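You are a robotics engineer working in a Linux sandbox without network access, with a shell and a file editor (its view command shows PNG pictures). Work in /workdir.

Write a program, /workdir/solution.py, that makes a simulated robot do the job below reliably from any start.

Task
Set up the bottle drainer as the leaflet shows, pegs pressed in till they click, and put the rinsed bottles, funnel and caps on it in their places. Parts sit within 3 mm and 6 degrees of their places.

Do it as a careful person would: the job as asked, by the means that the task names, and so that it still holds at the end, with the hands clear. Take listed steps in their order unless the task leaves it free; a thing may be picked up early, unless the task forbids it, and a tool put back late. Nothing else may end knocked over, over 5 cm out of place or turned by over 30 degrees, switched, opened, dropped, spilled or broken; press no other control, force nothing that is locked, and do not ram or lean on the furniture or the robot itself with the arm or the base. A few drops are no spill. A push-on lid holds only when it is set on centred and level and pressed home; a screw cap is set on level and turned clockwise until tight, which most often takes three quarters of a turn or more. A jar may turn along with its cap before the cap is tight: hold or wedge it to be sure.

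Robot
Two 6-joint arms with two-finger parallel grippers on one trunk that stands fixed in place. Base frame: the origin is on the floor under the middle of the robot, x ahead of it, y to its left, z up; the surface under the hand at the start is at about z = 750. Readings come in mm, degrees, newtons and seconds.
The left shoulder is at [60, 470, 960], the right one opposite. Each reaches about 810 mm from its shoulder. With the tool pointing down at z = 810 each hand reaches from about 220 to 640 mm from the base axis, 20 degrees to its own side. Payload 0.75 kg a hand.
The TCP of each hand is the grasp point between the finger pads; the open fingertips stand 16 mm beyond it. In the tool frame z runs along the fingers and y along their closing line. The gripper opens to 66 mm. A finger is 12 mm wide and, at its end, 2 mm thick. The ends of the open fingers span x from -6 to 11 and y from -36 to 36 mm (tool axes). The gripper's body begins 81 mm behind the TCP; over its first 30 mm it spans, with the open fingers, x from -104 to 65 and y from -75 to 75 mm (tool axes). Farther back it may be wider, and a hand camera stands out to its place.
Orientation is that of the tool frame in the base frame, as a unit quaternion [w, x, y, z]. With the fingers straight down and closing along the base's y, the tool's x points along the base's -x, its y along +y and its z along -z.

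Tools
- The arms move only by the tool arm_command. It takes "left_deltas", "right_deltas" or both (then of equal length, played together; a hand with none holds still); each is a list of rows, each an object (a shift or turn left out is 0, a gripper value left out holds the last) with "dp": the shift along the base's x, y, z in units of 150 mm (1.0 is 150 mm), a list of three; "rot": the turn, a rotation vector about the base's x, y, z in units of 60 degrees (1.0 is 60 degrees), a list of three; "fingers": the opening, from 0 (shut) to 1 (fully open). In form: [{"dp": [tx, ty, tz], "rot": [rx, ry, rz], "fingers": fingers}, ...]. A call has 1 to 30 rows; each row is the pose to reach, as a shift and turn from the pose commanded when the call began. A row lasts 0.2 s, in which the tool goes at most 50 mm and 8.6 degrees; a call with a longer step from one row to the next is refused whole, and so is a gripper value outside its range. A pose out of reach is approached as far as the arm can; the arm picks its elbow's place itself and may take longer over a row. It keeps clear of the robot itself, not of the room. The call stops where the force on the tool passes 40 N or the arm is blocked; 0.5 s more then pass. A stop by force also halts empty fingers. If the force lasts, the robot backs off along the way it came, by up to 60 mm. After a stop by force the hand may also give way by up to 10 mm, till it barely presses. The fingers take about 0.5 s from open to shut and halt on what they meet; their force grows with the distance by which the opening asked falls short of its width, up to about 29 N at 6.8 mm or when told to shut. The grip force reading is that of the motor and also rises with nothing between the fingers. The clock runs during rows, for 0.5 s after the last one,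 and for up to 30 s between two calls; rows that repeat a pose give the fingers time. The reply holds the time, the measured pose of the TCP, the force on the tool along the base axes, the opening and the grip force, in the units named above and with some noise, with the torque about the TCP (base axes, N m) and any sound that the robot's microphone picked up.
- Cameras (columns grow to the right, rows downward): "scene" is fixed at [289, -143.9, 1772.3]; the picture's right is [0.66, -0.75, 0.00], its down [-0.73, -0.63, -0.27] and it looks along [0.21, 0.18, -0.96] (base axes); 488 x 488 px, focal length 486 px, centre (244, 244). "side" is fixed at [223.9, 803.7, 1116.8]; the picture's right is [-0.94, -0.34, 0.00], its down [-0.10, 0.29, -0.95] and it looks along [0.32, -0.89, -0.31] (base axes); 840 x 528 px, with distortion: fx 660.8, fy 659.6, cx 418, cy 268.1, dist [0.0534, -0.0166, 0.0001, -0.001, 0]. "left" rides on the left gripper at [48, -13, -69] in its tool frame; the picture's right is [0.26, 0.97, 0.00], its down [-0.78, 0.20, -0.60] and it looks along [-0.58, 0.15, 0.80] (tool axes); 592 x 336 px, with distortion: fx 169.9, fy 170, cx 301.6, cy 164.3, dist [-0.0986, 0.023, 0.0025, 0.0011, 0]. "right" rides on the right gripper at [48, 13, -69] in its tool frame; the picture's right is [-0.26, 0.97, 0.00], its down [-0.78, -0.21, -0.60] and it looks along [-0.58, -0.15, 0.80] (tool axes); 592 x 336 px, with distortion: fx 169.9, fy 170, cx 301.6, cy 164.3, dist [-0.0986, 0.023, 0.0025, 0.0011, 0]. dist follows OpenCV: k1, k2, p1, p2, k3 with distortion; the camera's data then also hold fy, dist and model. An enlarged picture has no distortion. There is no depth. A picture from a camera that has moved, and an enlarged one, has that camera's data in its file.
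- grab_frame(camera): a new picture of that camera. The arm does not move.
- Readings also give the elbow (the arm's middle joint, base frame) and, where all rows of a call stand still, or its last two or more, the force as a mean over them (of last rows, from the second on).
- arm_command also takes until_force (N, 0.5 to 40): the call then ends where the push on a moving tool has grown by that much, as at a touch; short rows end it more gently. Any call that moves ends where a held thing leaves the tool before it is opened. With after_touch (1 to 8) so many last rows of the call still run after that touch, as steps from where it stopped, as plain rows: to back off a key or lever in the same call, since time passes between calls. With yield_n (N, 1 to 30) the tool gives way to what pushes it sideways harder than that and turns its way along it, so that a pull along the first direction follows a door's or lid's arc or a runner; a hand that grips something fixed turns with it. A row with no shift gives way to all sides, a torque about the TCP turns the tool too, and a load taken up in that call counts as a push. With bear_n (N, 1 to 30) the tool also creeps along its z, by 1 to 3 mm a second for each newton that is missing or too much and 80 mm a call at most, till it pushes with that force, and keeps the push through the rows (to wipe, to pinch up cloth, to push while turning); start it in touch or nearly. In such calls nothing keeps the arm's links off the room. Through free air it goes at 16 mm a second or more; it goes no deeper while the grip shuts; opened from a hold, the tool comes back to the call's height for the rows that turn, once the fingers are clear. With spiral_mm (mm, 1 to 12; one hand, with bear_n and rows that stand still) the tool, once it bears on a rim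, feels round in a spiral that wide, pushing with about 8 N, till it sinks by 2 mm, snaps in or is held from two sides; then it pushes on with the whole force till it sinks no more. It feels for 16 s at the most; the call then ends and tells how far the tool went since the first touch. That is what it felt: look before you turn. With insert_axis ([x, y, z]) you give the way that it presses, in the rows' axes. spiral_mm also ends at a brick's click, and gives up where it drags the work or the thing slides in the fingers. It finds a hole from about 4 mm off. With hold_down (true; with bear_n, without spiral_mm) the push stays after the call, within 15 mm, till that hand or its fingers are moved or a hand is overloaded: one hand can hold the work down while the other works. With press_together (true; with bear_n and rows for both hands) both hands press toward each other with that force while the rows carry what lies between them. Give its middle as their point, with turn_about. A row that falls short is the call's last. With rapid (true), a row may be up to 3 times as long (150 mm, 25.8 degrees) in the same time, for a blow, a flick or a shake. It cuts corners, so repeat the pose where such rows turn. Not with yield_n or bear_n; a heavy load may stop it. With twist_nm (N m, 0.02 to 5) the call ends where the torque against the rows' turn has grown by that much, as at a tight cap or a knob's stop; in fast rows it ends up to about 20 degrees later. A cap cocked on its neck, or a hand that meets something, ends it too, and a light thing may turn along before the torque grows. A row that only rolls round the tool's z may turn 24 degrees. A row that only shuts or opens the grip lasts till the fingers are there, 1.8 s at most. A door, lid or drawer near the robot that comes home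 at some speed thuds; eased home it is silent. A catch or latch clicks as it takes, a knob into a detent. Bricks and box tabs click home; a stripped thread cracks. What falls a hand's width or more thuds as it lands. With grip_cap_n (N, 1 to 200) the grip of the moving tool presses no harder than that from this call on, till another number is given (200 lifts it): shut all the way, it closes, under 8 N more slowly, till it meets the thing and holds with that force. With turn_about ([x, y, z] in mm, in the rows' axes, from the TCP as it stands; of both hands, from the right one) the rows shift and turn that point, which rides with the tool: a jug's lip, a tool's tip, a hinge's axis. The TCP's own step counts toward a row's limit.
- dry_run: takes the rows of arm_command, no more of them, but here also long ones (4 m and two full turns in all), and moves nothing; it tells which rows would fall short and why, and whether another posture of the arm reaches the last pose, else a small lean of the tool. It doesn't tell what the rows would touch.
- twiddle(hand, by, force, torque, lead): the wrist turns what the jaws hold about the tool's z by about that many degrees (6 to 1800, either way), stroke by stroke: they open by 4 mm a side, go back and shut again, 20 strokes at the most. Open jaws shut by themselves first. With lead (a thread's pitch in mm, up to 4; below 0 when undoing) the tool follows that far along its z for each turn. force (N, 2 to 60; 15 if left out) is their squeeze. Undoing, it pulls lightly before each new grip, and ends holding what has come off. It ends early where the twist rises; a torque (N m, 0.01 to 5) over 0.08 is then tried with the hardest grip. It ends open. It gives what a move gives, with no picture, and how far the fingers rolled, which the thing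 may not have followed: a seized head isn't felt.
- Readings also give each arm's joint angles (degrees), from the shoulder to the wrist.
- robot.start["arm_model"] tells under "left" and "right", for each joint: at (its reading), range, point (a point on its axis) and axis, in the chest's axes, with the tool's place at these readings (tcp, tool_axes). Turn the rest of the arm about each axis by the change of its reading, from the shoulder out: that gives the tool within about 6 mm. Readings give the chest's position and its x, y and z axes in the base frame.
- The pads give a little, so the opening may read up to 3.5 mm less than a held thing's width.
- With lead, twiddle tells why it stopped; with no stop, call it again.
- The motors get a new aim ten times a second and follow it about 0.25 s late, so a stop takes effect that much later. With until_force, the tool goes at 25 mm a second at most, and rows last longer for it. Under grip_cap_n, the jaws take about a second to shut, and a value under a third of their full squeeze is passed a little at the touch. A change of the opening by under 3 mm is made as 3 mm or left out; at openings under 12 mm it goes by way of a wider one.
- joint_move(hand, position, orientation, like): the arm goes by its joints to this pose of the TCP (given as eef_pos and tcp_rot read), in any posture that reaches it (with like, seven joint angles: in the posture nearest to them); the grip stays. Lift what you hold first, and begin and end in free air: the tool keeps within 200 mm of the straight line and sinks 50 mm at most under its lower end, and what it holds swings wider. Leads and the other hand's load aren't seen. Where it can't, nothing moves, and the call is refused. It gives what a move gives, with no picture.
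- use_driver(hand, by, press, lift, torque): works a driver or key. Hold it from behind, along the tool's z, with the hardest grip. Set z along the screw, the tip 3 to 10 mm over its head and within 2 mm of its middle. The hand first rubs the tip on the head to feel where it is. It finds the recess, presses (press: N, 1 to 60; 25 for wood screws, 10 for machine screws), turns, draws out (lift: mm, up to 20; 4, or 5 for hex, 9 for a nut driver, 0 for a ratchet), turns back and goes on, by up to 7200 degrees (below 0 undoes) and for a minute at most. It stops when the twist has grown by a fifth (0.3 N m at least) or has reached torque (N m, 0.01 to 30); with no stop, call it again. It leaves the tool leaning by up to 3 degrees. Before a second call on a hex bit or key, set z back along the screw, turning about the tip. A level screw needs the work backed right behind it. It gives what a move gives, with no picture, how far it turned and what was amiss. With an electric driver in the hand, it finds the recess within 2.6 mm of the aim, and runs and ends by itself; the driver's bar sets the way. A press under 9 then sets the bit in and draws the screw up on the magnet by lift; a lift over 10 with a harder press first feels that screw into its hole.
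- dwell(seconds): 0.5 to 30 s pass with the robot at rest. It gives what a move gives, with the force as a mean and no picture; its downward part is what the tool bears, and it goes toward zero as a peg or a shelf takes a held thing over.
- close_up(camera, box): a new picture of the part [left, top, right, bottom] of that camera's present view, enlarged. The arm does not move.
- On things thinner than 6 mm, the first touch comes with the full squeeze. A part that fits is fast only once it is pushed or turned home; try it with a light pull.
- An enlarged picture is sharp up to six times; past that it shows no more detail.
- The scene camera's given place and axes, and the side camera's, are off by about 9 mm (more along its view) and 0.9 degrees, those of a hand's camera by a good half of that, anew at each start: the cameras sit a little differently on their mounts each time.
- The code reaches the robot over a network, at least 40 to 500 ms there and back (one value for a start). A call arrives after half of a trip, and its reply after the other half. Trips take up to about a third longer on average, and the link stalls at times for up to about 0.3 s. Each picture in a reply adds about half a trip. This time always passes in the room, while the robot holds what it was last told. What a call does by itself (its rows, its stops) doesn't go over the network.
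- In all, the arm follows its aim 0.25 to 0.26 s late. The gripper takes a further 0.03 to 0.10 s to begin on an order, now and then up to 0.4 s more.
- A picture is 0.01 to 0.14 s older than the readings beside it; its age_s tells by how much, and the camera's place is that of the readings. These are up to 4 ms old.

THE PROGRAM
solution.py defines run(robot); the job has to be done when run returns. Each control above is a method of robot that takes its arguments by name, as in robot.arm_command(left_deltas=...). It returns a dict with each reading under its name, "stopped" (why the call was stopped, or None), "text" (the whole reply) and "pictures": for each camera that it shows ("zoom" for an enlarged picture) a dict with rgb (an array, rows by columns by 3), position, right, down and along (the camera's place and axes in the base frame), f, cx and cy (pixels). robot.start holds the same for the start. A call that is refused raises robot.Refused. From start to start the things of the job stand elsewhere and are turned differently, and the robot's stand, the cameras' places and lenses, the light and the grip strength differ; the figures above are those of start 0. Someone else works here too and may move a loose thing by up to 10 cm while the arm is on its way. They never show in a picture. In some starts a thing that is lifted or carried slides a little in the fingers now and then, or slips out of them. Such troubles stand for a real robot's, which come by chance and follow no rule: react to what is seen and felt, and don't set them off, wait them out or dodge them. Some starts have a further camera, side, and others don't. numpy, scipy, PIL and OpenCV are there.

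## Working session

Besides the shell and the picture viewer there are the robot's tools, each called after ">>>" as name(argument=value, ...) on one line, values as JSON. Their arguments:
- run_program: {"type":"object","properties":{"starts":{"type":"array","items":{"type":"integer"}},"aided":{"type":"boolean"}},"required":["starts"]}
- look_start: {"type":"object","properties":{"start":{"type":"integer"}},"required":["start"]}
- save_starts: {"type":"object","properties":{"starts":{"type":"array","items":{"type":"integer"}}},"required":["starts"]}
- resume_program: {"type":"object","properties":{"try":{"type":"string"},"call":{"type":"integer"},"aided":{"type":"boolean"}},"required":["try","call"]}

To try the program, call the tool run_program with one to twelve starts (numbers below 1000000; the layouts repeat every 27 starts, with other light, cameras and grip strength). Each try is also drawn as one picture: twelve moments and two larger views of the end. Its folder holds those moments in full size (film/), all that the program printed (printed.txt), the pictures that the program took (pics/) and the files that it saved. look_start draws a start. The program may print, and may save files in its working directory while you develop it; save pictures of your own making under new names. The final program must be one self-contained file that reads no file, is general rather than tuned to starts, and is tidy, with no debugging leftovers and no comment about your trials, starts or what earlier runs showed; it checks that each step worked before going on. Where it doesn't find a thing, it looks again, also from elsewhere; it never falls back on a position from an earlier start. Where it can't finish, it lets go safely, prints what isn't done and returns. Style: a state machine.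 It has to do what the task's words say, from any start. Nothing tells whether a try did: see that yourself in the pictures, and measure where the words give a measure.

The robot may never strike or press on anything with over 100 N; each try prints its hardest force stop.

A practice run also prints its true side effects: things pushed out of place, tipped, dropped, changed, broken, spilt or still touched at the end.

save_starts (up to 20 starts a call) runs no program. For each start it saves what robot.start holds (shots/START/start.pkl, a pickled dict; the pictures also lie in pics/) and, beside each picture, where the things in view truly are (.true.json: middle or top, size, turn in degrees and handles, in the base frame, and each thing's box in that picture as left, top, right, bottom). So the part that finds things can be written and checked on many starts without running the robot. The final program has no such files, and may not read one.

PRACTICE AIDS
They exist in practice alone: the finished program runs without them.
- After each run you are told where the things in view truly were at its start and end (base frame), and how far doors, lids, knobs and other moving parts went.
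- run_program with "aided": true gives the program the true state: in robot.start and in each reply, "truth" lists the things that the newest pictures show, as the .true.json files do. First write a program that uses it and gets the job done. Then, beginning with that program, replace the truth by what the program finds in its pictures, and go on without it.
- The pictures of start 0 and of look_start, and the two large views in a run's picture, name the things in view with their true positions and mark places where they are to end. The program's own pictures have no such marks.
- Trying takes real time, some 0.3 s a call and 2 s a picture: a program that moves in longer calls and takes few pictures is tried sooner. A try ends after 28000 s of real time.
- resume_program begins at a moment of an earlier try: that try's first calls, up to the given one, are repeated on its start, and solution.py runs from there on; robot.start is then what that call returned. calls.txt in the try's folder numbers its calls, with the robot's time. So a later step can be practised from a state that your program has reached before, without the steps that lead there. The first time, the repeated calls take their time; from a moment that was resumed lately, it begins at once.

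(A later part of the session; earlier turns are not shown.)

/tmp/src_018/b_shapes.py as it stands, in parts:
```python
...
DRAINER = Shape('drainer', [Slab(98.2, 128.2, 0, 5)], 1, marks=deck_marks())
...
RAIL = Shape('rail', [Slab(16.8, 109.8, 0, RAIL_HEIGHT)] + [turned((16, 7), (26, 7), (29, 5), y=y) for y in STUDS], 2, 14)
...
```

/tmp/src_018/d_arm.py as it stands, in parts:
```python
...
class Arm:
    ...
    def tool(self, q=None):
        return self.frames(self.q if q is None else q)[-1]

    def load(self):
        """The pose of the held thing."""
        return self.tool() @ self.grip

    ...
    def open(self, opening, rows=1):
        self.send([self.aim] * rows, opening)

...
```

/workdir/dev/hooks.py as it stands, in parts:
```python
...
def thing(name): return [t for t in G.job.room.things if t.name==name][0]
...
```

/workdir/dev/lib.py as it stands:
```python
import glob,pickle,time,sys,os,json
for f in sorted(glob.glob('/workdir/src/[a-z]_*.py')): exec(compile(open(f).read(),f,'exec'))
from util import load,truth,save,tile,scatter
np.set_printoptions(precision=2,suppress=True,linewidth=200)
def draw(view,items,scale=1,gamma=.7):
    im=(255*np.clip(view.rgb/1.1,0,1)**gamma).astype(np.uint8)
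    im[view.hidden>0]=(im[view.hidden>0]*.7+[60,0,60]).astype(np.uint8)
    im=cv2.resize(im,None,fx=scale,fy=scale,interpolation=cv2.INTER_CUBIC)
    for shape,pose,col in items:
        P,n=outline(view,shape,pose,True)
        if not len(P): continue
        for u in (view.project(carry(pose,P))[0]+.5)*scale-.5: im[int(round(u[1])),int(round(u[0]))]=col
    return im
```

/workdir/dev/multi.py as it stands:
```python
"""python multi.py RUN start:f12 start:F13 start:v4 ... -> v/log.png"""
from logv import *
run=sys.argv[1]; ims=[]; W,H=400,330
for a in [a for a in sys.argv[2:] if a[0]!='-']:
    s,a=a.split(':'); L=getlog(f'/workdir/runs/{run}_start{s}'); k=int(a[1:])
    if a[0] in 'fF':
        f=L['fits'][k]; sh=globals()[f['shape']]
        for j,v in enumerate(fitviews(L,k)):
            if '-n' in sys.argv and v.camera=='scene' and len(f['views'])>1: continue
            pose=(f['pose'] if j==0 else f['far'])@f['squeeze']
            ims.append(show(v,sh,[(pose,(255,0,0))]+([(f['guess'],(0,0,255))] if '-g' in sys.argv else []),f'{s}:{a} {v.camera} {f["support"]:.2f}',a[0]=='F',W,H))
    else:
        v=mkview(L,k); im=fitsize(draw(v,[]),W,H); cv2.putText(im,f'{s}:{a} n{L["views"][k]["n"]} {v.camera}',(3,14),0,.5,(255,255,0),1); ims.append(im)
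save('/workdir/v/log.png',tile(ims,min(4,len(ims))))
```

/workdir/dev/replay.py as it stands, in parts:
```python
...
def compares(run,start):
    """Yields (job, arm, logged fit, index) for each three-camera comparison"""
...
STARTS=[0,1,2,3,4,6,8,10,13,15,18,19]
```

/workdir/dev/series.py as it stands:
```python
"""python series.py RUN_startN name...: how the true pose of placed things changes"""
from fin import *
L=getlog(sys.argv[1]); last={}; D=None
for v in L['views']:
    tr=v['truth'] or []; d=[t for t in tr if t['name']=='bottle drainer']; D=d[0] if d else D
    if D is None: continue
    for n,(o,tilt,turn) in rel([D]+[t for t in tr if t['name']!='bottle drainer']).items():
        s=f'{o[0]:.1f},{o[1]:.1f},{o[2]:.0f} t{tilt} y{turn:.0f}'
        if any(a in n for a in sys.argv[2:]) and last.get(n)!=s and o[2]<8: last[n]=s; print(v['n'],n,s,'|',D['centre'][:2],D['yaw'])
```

```bash
cd /workdir/dev && cat > an24.py <<'EOF'
from lib import *
out=pickle.load(open('/tmp/an22.pkl','rb')); last=None
for o in out:
    if o[3]=='bottle' and o[0] in(0,1,2,8,15,19):
        if (o[0],o[2])!=last: print('\n',o[0],o[2][:3],o[5][0],end=': '); last=(o[0],o[2]); c=0
        c+=1
        if c<7: print('%s%d(%.0f,%.0f,%.0f)'%('C' if o[4]=='check' else '',o[6][4],*[o[7].get(m,[np.nan]*5)[4] for m in('own','scene','watch')]),end=' ')
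EOF
python an24.py; python multi.py 018 19:f257 19:f269 19:f355
```

```text
 0 gre r: -3(-2,nan,-3) -2(-1,nan,-0) -2(-1,nan,-1) -1(0,nan,0) -1(0,nan,-0) -1(-0,nan,-0) 
 0 pin l: -4(-2,-2,-1) -3(-0,-1,0) -3(-1,-2,-1) -2(-1,-1,-0) C-2(-1,-2,1) 
 0 pur l: -2(0,-4,-0) C-2(-6,-4,-6) -2(-4,-6,-4) 2(1,-2,1) C2(1,1,0) 
 0 ora l: -4(-1,-2,-1) -3(-1,-1,-1) -3(-1,-3,-1) -2(-1,-2,-0) C-2(0,-2,-0) 
 0 yel r: -6(-3,nan,-4) -3(-1,nan,-2) -2(-1,nan,-2) 
 1 gre l: -4(-2,-3,-0) -3(-1,-2,1) -3(-1,-2,1) 0(-1,-1,-0) C0(2,1,1) 0(-1,0,-0) 
 1 pur l: -5(-2,-3,-3) -2(-1,-1,-2) -1(-0,-1,-1) -1(-0,-1,-1) C-1(-1,-1,-1) 
 1 ora l: -4(-3,-4,-3) -1(-1,-1,-1) 0(-0,-1,-0) 0(-1,-1,-1) C0(1,1,-1) 
 1 yel r: -5(-4,-5,-5) -1(1,1,-1) -1(0,-1,-1) -1(1,0,0) -2(-0,-0,-0) C-3(-2,-3,-5) 
 2 gre l: -5(-2,-4,-3) -3(-2,-3,-2) 0(-1,-1,-1) 1(1,0,0) -1(0,-1,-1) 0(1,0,0) 
 2 pin l: -5(-4,-5,-4) -2(-2,-2,-1) 0(-0,0,0) 0(-0,0,0) C0(0,0,1) 
 2 pur r: -4(-0,-0,-0) -4(0,-1,-0) C-4(-6,-1,-4) 
 2 yel r: -5(-1,-2,-3) -3(-1,-2,-3) -3(-2,-3,-3) -1(-2,-2,-2) 1(0,-1,-0) 1(0,1,0) 
 8 pin l: -4(-2,-3,-3) -2(-1,-2,-1) -1(-0,-1,-0) -1(-0,-1,-0) C-1(-1,-2,-0) 
 8 pur l: C-3(-3,-2,-1) 
 8 ora l: -5(-2,-3,-2) -3(-1,-2,-1) -2(-1,-1,-0) -2(1,-0,1) -2(1,1,1) C-2(1,1,0) 
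 8 yel r: -4(-2,-3,-3) -2(-1,-1,-1) -2(-1,-1,-2) -1(1,1,1) -2(-1,-0,-1) C-2(1,2,-2) 
 15 gre r: -3(-1,nan,-1) -2(-1,nan,-1) -2(-1,nan,-0) -1(0,nan,1) -2(-0,nan,0) C-2(-1,-0,1) 
 15 pin r: -4(-1,-1,-0) -3(-0,-1,0) -2(0,-1,0) -3(-1,-1,-1) C-2(-0,-3,-1) 
 15 pur r: -7(-2,-2,-2) -6(-1,-2,-1) -5(-1,-2,-1) C-5(-3,-4,-4) 
 15 ora l: -4(-2,-3,-2) -2(-1,-1,-1) -1(0,-0,0) -1(1,0,0) C-1(3,-1,3) 
 15 yel r: -6(-1,nan,-1) -5(-1,nan,-2) -4(-1,nan,-2) -3(-1,nan,-1) C-3(-2,-2,-2) 
 19 gre r: -4(-0,nan,0) -4(0,nan,1) -5(-0,nan,1) -6(-1,nan,-1) C-7(-2,-2,-2) 
 19 pin l: -5(-2,-2,-2) -3(-1,-1,-1) -3(-1,-1,-1) -2(-1,-1,-1) C-2(-2,-2,-1) 
 19 pur r: -2(0,nan,0) -2(0,nan,1) -2(-1,nan,-1) C-2(-0,-1,-3) 
 19 ora l: -5(-2,-2,-2) -3(-1,-1,-1) -2(-1,-1,-0) -2(0,-1,0) C-4(-1,-2,-1) 
 19 yel r: -5(-1,nan,-0) -4(-0,nan,0) -4(-0,nan,-0) -4(-0,nan,-1) C-4(-1,-4,1) 
```

View /workdir/v/log.png

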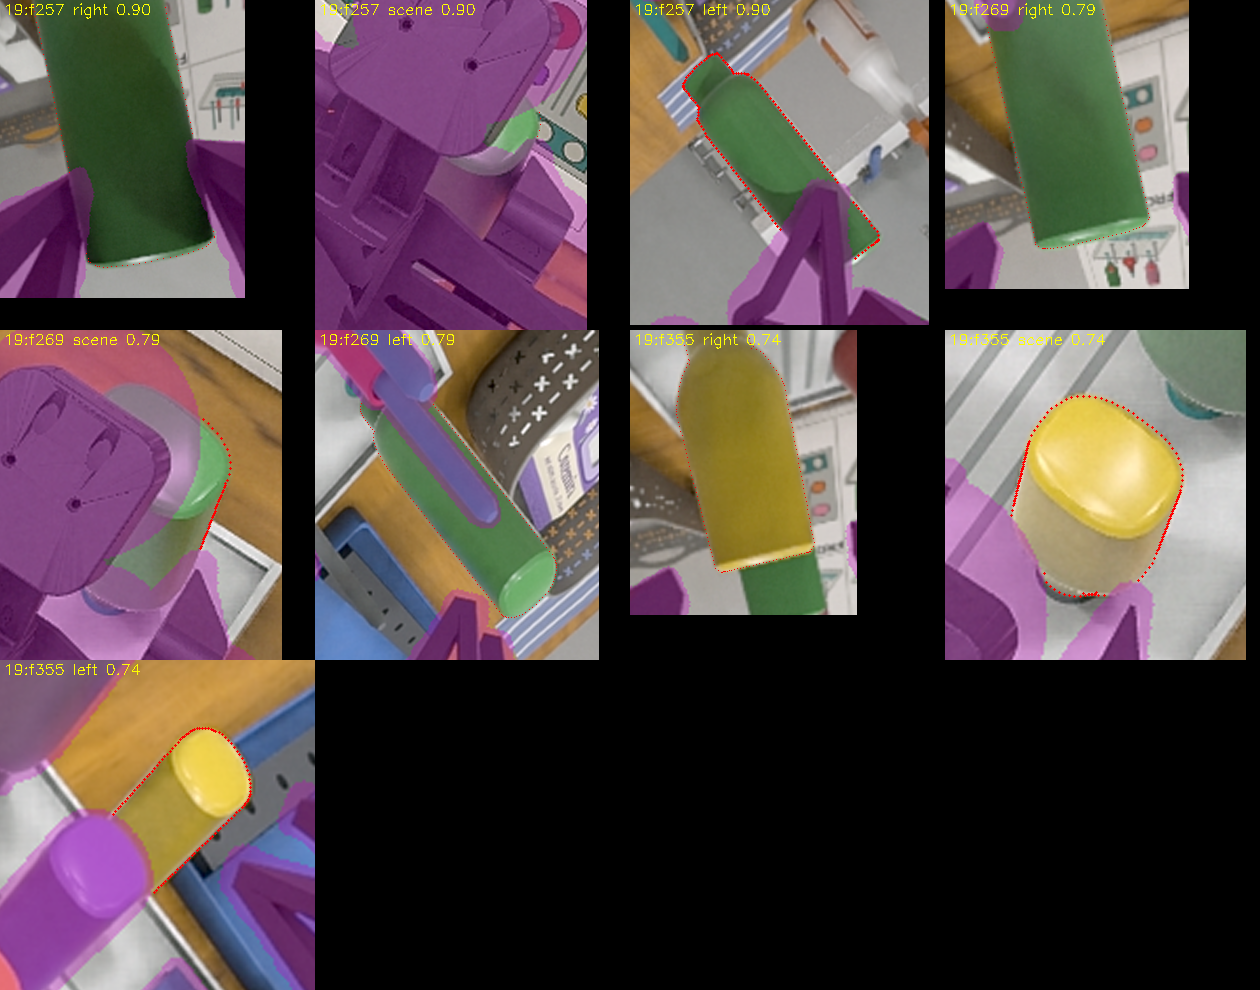

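```bash
cd /workdir/dev && cat > an25.py <<'EOF'
from replay import *
for s in STARTS:
    R={}
    for j,arm,f,k in compares('018',s):
        if j.true is None or j.thing.shape.kind!='bottle' or not arm.held: continue
        tr=[t for i in j.ids for t in j.L['views'][i]['truth'] if t['name']=='rinsed '+j.thing.name][0]
        y=arm.tool()[:3,Y]; R.setdefault(j.thing.name[:3]+' '+arm.name[0]+' %.0f'%arm.opening,[]).append((tr['yaw']-np.degrees(np.arctan2(y[1],y[0]))+90)%180-90)
    print(s,' | '.join(k+': '+' '.join('%.1f'%x for x in v[:4]) for k,v in R.items()))
EOF
python an25.py
```

```text
0 gre r 45: -3.8 -4.3 -4.5 -4.7 | gre r 46: -3.7 -3.8 -4.6 | pin l 45: -5.0 -5.6 -5.2 -5.7 | pur l 38: -4.7 -4.9 -4.7 -4.5 | ora l 38: -4.8 -4.3 -5.0 -4.4 | yel r 38: -6.8 -6.6 -6.8 -6.2
1 gre l 45: -4.5 -4.0 -4.5 -4.2 | pin l 46: -7.5 -7.5 -7.5 -7.5 | pur l 37: -5.5 -4.8 -4.7 -5.0 | ora l 38: -5.0 -4.7 -4.5 -5.0 | yel r 38: -5.3 -5.7 -5.7 -5.7
2 gre l 46: -5.2 -5.2 -4.3 -4.4 | gre l 45: -4.9 -4.8 | pin l 45: -5.1 -5.5 -5.1 -5.2 | pur r 37: -5.2 -5.2 -5.6 -5.7 | yel r 37: -5.0 -4.4 -5.0 -4.4
3 gre r 45: -4.4 -4.8 -5.2 -5.2 | gre r 46: -4.1 -4.0 -3.0 -1.5 | gre r 47: -2.9 | pin l 45: -9.4 -9.5 -9.1 -9.2 | pur r 38: -4.6 -4.7 -4.7 -5.4 | ora l 37: -4.3 -4.7 -4.6 -4.8 | yel r 38: -5.0 -4.4 -4.6 -4.6
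4 
6 gre r 45: -1.9 -1.8 -1.6 -2.1 | gre r 44: -2.4 -1.8 | pin r 45: -2.9 -2.9 -2.5 -3.0 | pin r 46: -2.1 -2.2 -2.2 -1.9 | pur r 38: 1.9 2.4 2.0 1.7 | ora l 38: -4.2 -4.8 -5.1 -4.3 | yel r 38: -4.1 -4.2 -4.6 -3.9
8 gre r 45: -1.7 -2.0 -2.2 -1.5 | pin l 45: -4.2 -4.2 -4.1 -4.8 | pur l 37: -4.8 -4.7 -3.9 -4.2 | ora l 38: -4.9 -4.9 -4.6 -5.3 | yel r 38: -4.0 -4.5 -4.6 -4.8
10 gre r 45: -3.6 -3.7 -3.5 -3.5 | gre r 46: -7.3 -8.0 -8.4 -8.2
13 gre r 45: -4.8 -4.6 -4.8 -4.8 | pin l 45: -5.7 -6.1 -5.6 -6.1 | pur l 38: -5.7 -5.5 -5.5 -5.9 | pur l 37: -6.4 -6.6 -6.8 -6.6 | ora l 38: -5.6 -5.9 -6.4 -5.6 | yel r 38: -5.4 -5.5 -5.9 -6.0
15 gre r 45: -3.0 -3.2 -3.6 -3.0 | pin r 45: -4.5 -4.2 -3.9 -4.5 | pur r 38: -6.9 -7.7 -6.9 -7.9 | ora l 38: -4.3 -4.4 -4.6 -4.7 | yel r 38: -6.1 -5.9 -5.9 -6.1
18 
19 gre r 45: -4.4 -4.4 -4.5 -5.1 | pin l 45: -5.1 -4.6 -4.8 -4.4 | pur r 38: -2.2 -3.0 -3.0 -2.7 | ora l 38: -5.5 -5.1 -4.8 -5.3 | yel r 38: -5.3 -4.7 -4.5 -4.8
```

```bash
cd /workdir/dev && cat > tr.sh <<'EOF'
#!/bin/bash
grep -v "'scene'\]\|DRAINER\|settle" /workdir/runs/$1/trace.txt | awk -F'[][ ]' -v a=$2 -v b=$3 '$2>=a && $2<=b' | sed 's/  */ /g; s/cpu.*//' | cut -c1-${4:-170}
EOF
chmod +x tr.sh; ./tr.sh 018_start18 108 149; echo; ./tr.sh 018_start10 385 416; python series.py 018_start10 "right long" green | sed -n 1,14p
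```

```text
[108 230] fit#128 RAIL teal ['right'] sup 1.00/156 [ 0.6 -0.5 1. -0.1 0.1 -0.1] 
[109 232] steer right err [-0.99 1.23 -0.07 0.09 0.35 0.35]
[110 234] steer right err [1.03 0.12 0.37 0.09 0.3 0.01]
[111 235] gripped right 12.8 N 33.2
[112 236] == align cap rail right h27 tilt0 head0 roll0 
[120 260] fit#132 RAIL teal ['right', 'scene', 'left'] sup 0.58/338 [ 7.9 0.2 0.3 -0.4 -14.3 -0.3] [-1.8 0.1 -0.2 0. -0.1 -0.1]
[120 260] measure slide 7.7 offset [-3.6 -0.4 26.1] top [ 3.6 -0.3] turn [-0.3 14.5 0.4] bias [ 2.6 0.1 -0.5 -0.1 -0.1 -0.1]
[121 263] steer right err [ 0.28 -0.69 -1.71 -0.29 0.29 -0.36]
[123 265] creep 2 [ 0.2 -0.8 -1.8] -> [-0.5 -0.1 -1.2 -0.2 0.1 -0.1]
[126 265] fit#136 RAIL teal ['right', 'scene', 'left'] sup 0.55/383 [ 2.2 0.1 -1.6 -0.2 -5.5 0.4] [-0.7 0. -0.4 0.1 -0. -0.2]
[126 265] measure slide 2.9 offset [-0.5 -0.2 14.2] top [ 2.3 -0.1] turn [-0.3 5.5 -0.4] bias [ 1.4 -0.1 -0.6 -0.1 -0. -0.2]
[127 267] steer right err [-0.02 0.54 0.86 -0.05 0.18 -0.04]
[127 267] creep 0 [-0.1 0.5 0.8] -> [-0.1 0.5 0.8 -0. 0.2 -0. ]
[130 267] fit#140 RAIL teal ['right', 'scene', 'left'] sup 0.61/392 [ 2.4 0. -0.1 0.6 -7.8 0.2] [ 0.1 -0. -0.4 0. -0. 0. ]
[130 267] measure slide 4.0 offset [-1.2 0.8 14.6] top [2.9 0.6] turn [ 0.4 8. -0.1] bias [ 0.8 -0.2 -0.8 -0. 0. -0. ]
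[131 269] steer right err [-0.19 -0.25 0.6 0.29 0.14 0.01]
[131 269] creep 0 [-0.2 -0.2 0.6] -> [-0.2 -0.2 0.6 0.3 0.1 0. ]
[134 269] fit#144 RAIL teal ['right', 'scene', 'left'] sup 0.64/411 [ 3.4 -0.4 -1. 0.1 -9.1 -0. ] [ 1.3 0.1 0.9 -0. 0. -0. ]
[134 269] measure slide 3.4 offset [-0.5 -0. 14.2] top [ 4.1 -0.1] turn [0.2 9.2 0.3] bias [-0.9 0.2 0.2 0.1 0. -0.2]
[135 271] steer right err [ 3.33 -0.08 1.65 0.37 7.2 0.31]
[141 278] creep 6 [ 2.2 0.1 -0.2] -> [-0.1 -0.3 -1.6 -0.3 7. 0.8]
[144 278] fit#148 RAIL teal ['right', 'scene', 'left'] sup 0.76/419 [ 1. -0.1 -0.7 -0.2 -2.4 -0. ] [ 1.5 0.1 1.4 -0. 0. 0. ]
[144 278] measure slide 1.6 offset [-2.4 -0.1 13.3] top [2.4 0.1] turn [-0.5 9.5 0.5] bias [-1.2 -0.1 0.1 0. -0. -0. ]
[144 278] == lay cap rail right h26 tilt0 head-108 roll0 
[145 280] push 2 offset [-2.58 0.13 13.2 ] F [-0.2, -3.6, 3.5]
[146 281] push 2 offset [-2.58 0.12 13.11] F [-1.0, -4.4, 3.0]
[147 282] push 2 offset [-2.68 0.1 13.12] F [-1.2, -3.6, 2.6]
[148 283] TROUBLE lay cap rail the cap rail did not go down into its trough
[148 283] == recover cap rail right h26 tilt0 head-108 roll0 

[387 612] steer right err [ 0.01 0.12 -0.63 -0.03 0.03 0.08]
[389 612] fit#306 BIG_BOTTLE green ['left', 'right'] sup 0.73/184 [-0.8 -1. -8.1 0.5 1.6 0. ] [ 0.9 -2.7 11.1 -0. 0.3 0.5]
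[390 614] steer right err [ 0.16 -0.86 -0.72 -0.11 -0.2 -0.14]
[391 616] steer right err [ 0.27 0.59 0.09 0.2 0.27 -0.02]
[392 618] gripped right 44.6 N 13.3
[394 623] == align green bottle right h107 tilt65 head0 roll0 
[399 631] fit#310 BIG_BOTTLE green ['right', 'scene', 'left'] sup 0.73/356 [-2.2 -0.4 6.7 -1. 3.7 0.3] [-2.1 -1.1 1.7 -0. 0.4 -0.6]
[399 631] measure slide 8.2 offset [ 1. -0.3 139.9] top [10.1 -0.4] turn [0.7 4.3 1. ] bias [-1.4 2.3 -1.2 0.5 -0.5 -0.3]
[400 634] steer right err [ 0.08 -0.45 0.37 0.15 -0.01 0.12]
[400 634] creep 0 [ 0.1 -0.1 0.4] -> [ 0.1 -0.1 0.4 0.2 -0. 0.1]
[403 634] fit#314 BIG_BOTTLE green ['right', 'scene', 'left'] sup 0.83/379 [-0.1 0.7 0.1 3.1 -0.2 1. ] [ 0.2 1.1 1.3 1.4 0.4 -1.5]
[403 634] measure slide 1.8 offset [ 1.7 -1.9 128.8] top [1.4 1. ] turn [-1.4 0.1 -4.1] bias [-1.3 5. -0.4 1.8 -0.7 0.7]
[404 636] steer right err [-0.63 0. 0.89 -0.29 -0.12 -0.26]
[404 636] creep 0 [-0.4 -0.6 0.9] -> [-0.4 -0.6 0.9 -0.3 -0.1 -0.3]
[407 636] fit#318 BIG_BOTTLE green ['right', 'scene', 'left'] sup 0.83/383 [ 0.7 -0.5 -0.2 -3.6 -0.9 -1.9] [-0.5 0. 0.9 -0.4 0.6 -1.3]
[407 636] measure slide 2.5 offset [ 2. 1.3 129.4] top [-0.1 1. ] turn [-0.1 -1.1 5.4] bias [-1. 6.9 -0.3 1.1 -0.6 -0.9]
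[408 638] steer right err [ 0.39 -0.33 -1.79 0.13 0.06 0.4 ]
[408 638] creep 0 [ 0.3 -0. -1.8] -> [ 0.3 -0. -1.8 0.1 0.1 0.4]
[411 638] fit#322 BIG_BOTTLE green ['right', 'scene', 'left'] sup 0.82/381 [ 0.2 1.1 -0.4 3.9 0.3 0.7] [-0.7 4.6 1.7 1.6 0.3 -1.9]
[411 638] measure slide 2.8 offset [ 1.3 1.4 127.2] top [2.1 5.4] turn [-1.8 0.7 -5.1] bias [-2.2 7.1 -0.2 2.2 -0.7 0.8]
[411 638] == lower green bottle right h105 tilt65 head-0 roll0 
[412 641] steer right err [ 1.63 1.12 12.69 0.13 -1.3 -0.18]
[415 641] fit#326 BIG_BOTTLE green ['right', 'scene', 'left'] sup 0.79/380 [-0.4 -0.8 0.3 -2.3 -0.6 0. ] [ 1. 2.1 -0.5 -0.2 0.5 -1.1]
[415 641] measure slide 2.5 offset [ 4.5 8.4 117.4] top [0.8 2.8] turn [ 2.3 -2.2 3.4] bias [-0.2 6.9 0.8 0.9 -0.6 -0.6]
[415 641] TROUBLE lower green bottle the green bottle did not go down over its peg
[415 641] == recover green bottle right h105 tilt65 head-0 roll0 
153 right long peg 0.5,-0.5,-0 t0 y1 | [457.0, -155.0] -97.0
413 right long peg 2.4,0.7,-0 t2 y1 | [457.0, -155.0] -97.0
420 right long peg 1.4,0.6,-0 t1 y1 | [457.0, -155.0] -97.0
442 right long peg 2.2,1.7,-0 t2 y1 | [457.0, -155.0] -97.0
444 right long peg 2.2,1.7,-0 t3 y1 | [457.0, -155.0] -97.0
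449 right long peg 1.4,0.6,-0 t2 y1 | [457.0, -155.0] -97.0
472 right long peg 4.2,2.0,-0 t4 y1 | [457.0, -155.0] -97.0
479 right long peg 2.4,0.7,-0 t2 y1 | [457.0, -155.0] -97.0
500 right long peg 2.7,-2.2,-0 t3 y2 | [457.0, -155.0] -97.0
510 green bottle -4.9,10.9,7 t7 y-6 | [458.0, -156.0] -97.0
510 right long peg -0.8,-14.7,-0 t13 y5 | [458.0, -156.0] -97.0
520 right long peg 3.1,-9.6,2 t9 y14 | [456.0, -161.0] -99.0
527 green bottle -4.4,12.6,5 t13 y-3 | [450.0, -163.0] -102.0
527 right long peg 5.5,-9.8,0 t9 y16 | [450.0, -163.0] -102.0
```

```bash
cd /workdir/dev && python series.py 018_start10 rail | head -8; python - <<'EOF'
from replay import *
for s in STARTS:
    print(s,[(k,int(j.true[3]),int(round(np.degrees(np.arccos(f['pose'][2,2]))))) for j,arm,f,k in compares('018',s) if j.true is not None and j.thing.shape is RAIL][:9])
EOF
python multi.py 018 18:f132 18:f148 10:f177 -n; grep RAIL ../runs/018_start10/trace.txt | tail -3
```

```text
167 cap rail 0.4,0.5,6 t1 y0 | [457.0, -155.0] -97.0
174 cap rail -0.6,0.4,-4 t10 y0 | [457.0, -155.0] -97.0
175 cap rail -0.6,0.4,-3 t10 y0 | [457.0, -155.0] -97.0
183 cap rail 0.5,-0.5,7 t8 y0 | [457.0, -155.0] -97.0
190 cap rail 0.4,0.5,-4 t11 y0 | [457.0, -155.0] -97.0
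191 cap rail 1.4,0.6,-3 t11 y0 | [457.0, -155.0] -97.0
198 cap rail -0.6,0.4,7 t12 y0 | [457.0, -155.0] -97.0
209 cap rail 1.4,0.6,-5 t15 y-1 | [457.0, -155.0] -97.0
0 [(447, 1, 1), (451, 0, 1), (459, 0, 0), (463, 1, 1), (467, 0, 1)]
1 [(132, 1, 2), (136, 1, 0), (144, 2, 2), (148, 1, 0), (152, 0, 1)]
2 [(132, 0, 1), (136, 1, 0), (140, 0, 0)]
3 [(204, 0, 1), (208, 1, 0), (216, 1, 2), (220, 1, 0), (224, 0, 1)]
4 [(160, 0, 1), (164, 1, 0), (172, 2, 2), (176, 1, 1), (184, 2, 1), (188, 1, 1), (196, 15, 13), (200, 2, 0), (208, 2, 10)]
6 [(180, 0, 1), (184, 1, 0), (188, 0, 1)]
8 [(132, 0, 1), (136, 0, 0), (144, 1, 2), (148, 1, 0), (152, 1, 1), (156, 1, 0), (160, 0, 1)]
10 [(164, 1, 2), (168, 1, 2), (176, 10, 2), (180, 8, 1), (188, 11, 2), (192, 12, 4), (196, 16, 1), (200, 15, 1)]
13 [(136, 0, 0), (140, 0, 0), (148, 1, 1), (152, 0, 0), (156, 0, 1)]
15 [(413, 0, 1), (417, 0, 1), (421, 1, 0), (425, 1, 0), (429, 1, 0), (433, 1, 1), (441, 2, 1), (445, 1, 1), (449, 1, 0)]
18 [(132, 0, 14), (136, 14, 6), (140, 19, 8), (144, 27, 9), (148, 29, 9)]
19 [(198, 0, 0), (202, 0, 0), (206, 0, 0)]
[200 342]     fit#192 RAIL teal ['right', 'scene', 'left'] sup 0.66/316 [ 1.1  0.2  0.4  0.4 -4.1 -0.1] [-2.7  0.1 -0.5 -0.  -0.1 -0.1]
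[204 344]     fit#196 RAIL teal ['right', 'scene', 'left'] sup 0.65/316 [ 0.2  0.1  0.5  0.2 -0.9  0.2] [-2.7  0.2 -0.5 -0.  -0.1 -0.2]
[211 352]     fit#200 RAIL teal ['right', 'scene', 'left'] sup 0.61/419 [-2.9  0.7  1.7  0.3  1.1 -0.2] [-0.   0.2 -0.4  0.  -0.  -0. ]
```

View /workdir/v/log.png

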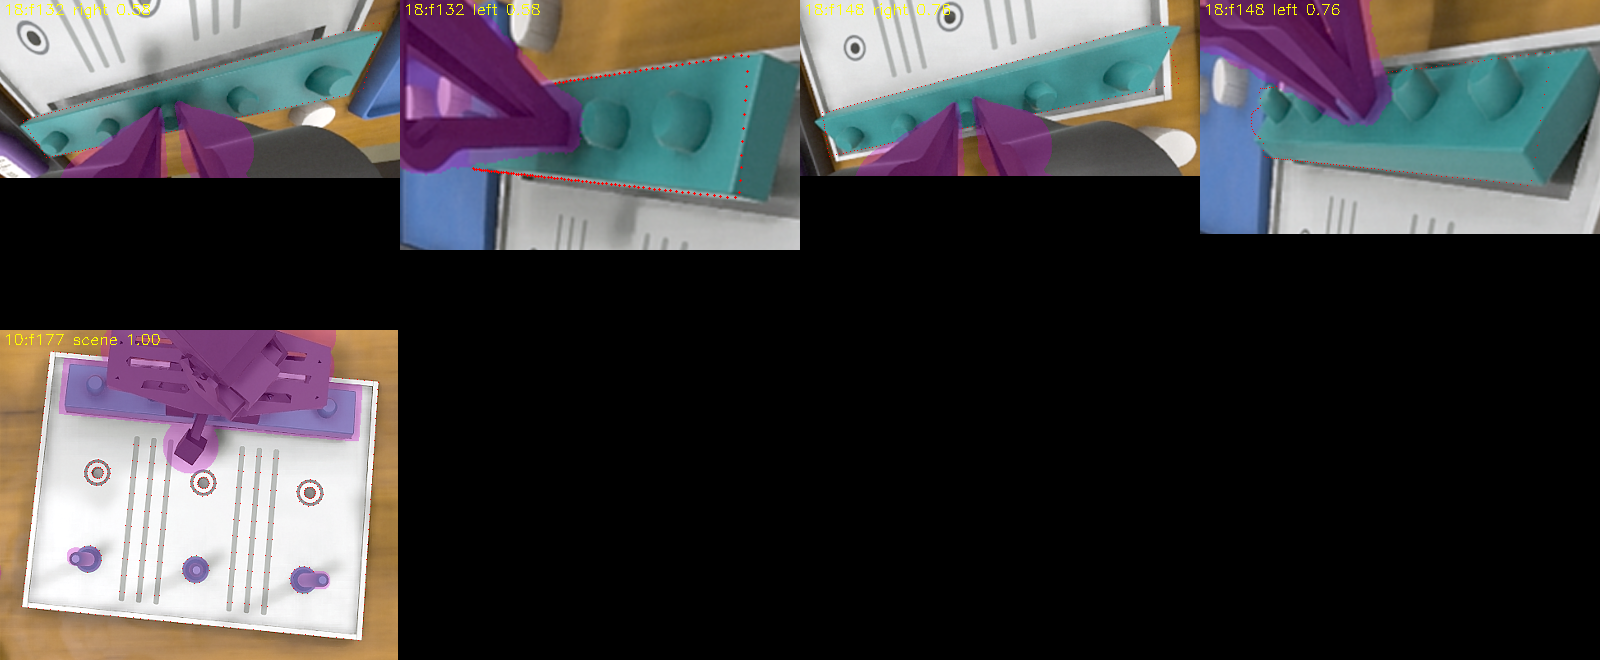

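```bash
cd /workdir/dev && ./tr.sh 018_start4 238 349 130 | grep "==\|TROUBLE\|reply\|measure\|steer" | cut -c1-130 | head -50
```

```text
[240 386] == align cap rail right h27 tilt3 head-6 roll0 
[245 395] measure slide 6.9 offset [-3.1 1.8 25.7] top [2.1 0.7] turn [ 2.3 10.3 -0.7] bias [ 3.4 0.2 -0.6 0.1 -0.1 0.2]
[246 398] steer right err [-0.63 -0.1 -0.76 -0.02 0.32 0.29]
[250 399] measure slide 6.2 offset [-1.9 -0. 14.2] top [4.3 0.4] turn [-0.5 12.3 0.4] bias [ 2.5 0.4 0.3 0. -0.1 -0. ]
[251 402] steer right err [-0.67 -0.15 -1.81 -0.51 0.1 -0.23]
[256 404] measure slide 2.7 offset [ 3. 1.7 16.1] top [3.8 1.3] turn [ 0.9 1.6 -0.6] bias [-0.4 -1.1 -1.2 -0.4 0.1 -0.2]
[257 406] steer right err [-1.64 0.6 -1.24 0.1 0.32 0.14]
[263 409] measure slide 1.6 offset [-1.8 -1. 13.7] top [ 0.2 -1.2] turn [ 0.5 3.8 -0. ] bias [ 0.1 0.3 -0.9 -0.1 0. -0. ]
[264 411] steer right err [ 0.88 -0.71 0.97 -0.28 -0.3 -0.26]
[269 413] measure slide 2.2 offset [-0.5 -0.8 14.8] top [ 2.3 -0.8] turn [0.1 5.5 0. ] bias [-0.6 0.5 -0.6 -0. 0. -0.1]
[269 413] == lay cap rail right h27 tilt3 head174 roll0 
[273 426] TROUBLE lay cap rail the cap rail did not go down into its trough
[273 426] == recover cap rail right h27 tilt3 head174 roll0 
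[276 428] == align cap rail right h23 tilt31 head178 roll180 
[280 430] measure slide 9.0 offset [-4.7 2. 21.7] top [-2. 1.3] turn [ 1.5 5.3 -1.4] bias [-0.6 0.5 -0.1 -0. 0. -0.2]
[281 433] steer right err [-0.6 0.49 -0.28 -0. 0.26 -0.16]
[286 435] measure slide 2.9 offset [ 0.7 0.6 14.1] top [3.6 0.4] turn [ 0.6 5.6 -0.2] bias [-1.7 0.5 -0.2 -0.1 0.1 0.1]
[287 437] steer right err [-0.28 -0.24 -0.9 0.05 0.23 0.01]
[290 437] measure slide 2.4 offset [-0.9 -0.9 13.1] top [ 0.6 -0.7] turn [-0.5 3.1 -0.4] bias [-1.5 0.9 -0.6 0. 0. 0.2]
[290 437] == lay cap rail right h23 tilt31 head-2 roll180 
[294 449] TROUBLE lay cap rail the cap rail did not go down into its trough
[294 449] == recover cap rail right h23 tilt31 head-2 roll180 
[297 451] == align cap rail right h25 tilt45 head178 roll180 
[301 454] measure slide 4.7 offset [-1.6 0.5 25.4] top [0.7 0.2] turn [ 0.6 4.5 -2. ] bias [-1.1 -0.2 -1. -0.1 0.1 0.2]
[302 457] steer right err [ 0.52 2.34 2.68 0.72 -0. -0.3 ]
[311 463] measure slide 6.2 offset [-2.3 -0.9 11.1] top [ 1.5 -1.2] turn [ 0.7 7.5 -1.5] bias [-0.3 0.4 -0.8 -0.1 0. 0.2]
[312 465] steer right err [ 1.88 -0.69 -0.44 0.24 0.07 -0.49]
[318 468] measure slide 3.0 offset [-0.9 0.2 13.7] top [1.1 0.7] turn [-0.8 4. -0.4] bias [ 0.1 0.2 -0.4 0. -0.1 -0. ]
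[319 470] steer right err [-0.31 -0.68 0.2 0.26 0.35 -0.08]
[326 475] measure slide 0.8 offset [ 0.3 -0.4 14.1] top [ 0.4 -0.6] turn [ 0.4 0.2 -0.1] bias [ 0.5 0.4 -0.2 0.1 -0.1 -0.1]
[326 475] == lay cap rail right h25 tilt45 head-2 roll180 
[330 487] TROUBLE lay cap rail the cap rail did not go down into its trough
[330 487] == recover cap rail right h25 tilt45 head-2 roll180 
[333 489] == align cap rail right h22 tilt61 head-178 roll180 
[333 489] == hand_over cap rail right h22 tilt61 head-178 roll180 
[333 489] TROUBLE hand_over cap rail the hands cannot meet to pass the cap rail
[333 489] == recover cap rail right h22 tilt61 head-178 roll180 
[335 489] == put_back cap rail right h22 tilt61 head-178 roll180 
[337 500] reply: stops so far: 1, the hardest at 40 N | stopped in row 10 (right hand): the force on the tool passed its limit at 
[338 501] reply: stops so far: 1, the hardest at 40 N
[339 502] reply: stops so far: 1, the hardest at 40 N
[339 502] TROUBLE put_back cap rail the right arm was stopped: stopped in row 10 (right hand): the force on the tool passed its li
[339 502] == recover cap rail right h22 tilt61 head-178 roll180 
[341 502] == put_back cap rail right h22 tilt61 head-178 roll180 
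[342 505] reply: stops so far: 2, the hardest at 40 N | stopped in row 8 (right hand): the force on the tool passed its limit at 4
[343 506] reply: stops so far: 2, the hardest at 40 N
[344 506] reply: stops so far: 2, the hardest at 40 N
[344 506] TROUBLE put_back cap rail the right arm was stopped: stopped in row 8 (right hand): the force on the tool passed its lim
[344 506] == recover cap rail right h22 tilt61 head-178 roll180 
[346 506] == put_back cap rail right h22 tilt61 head-178 roll180 
```

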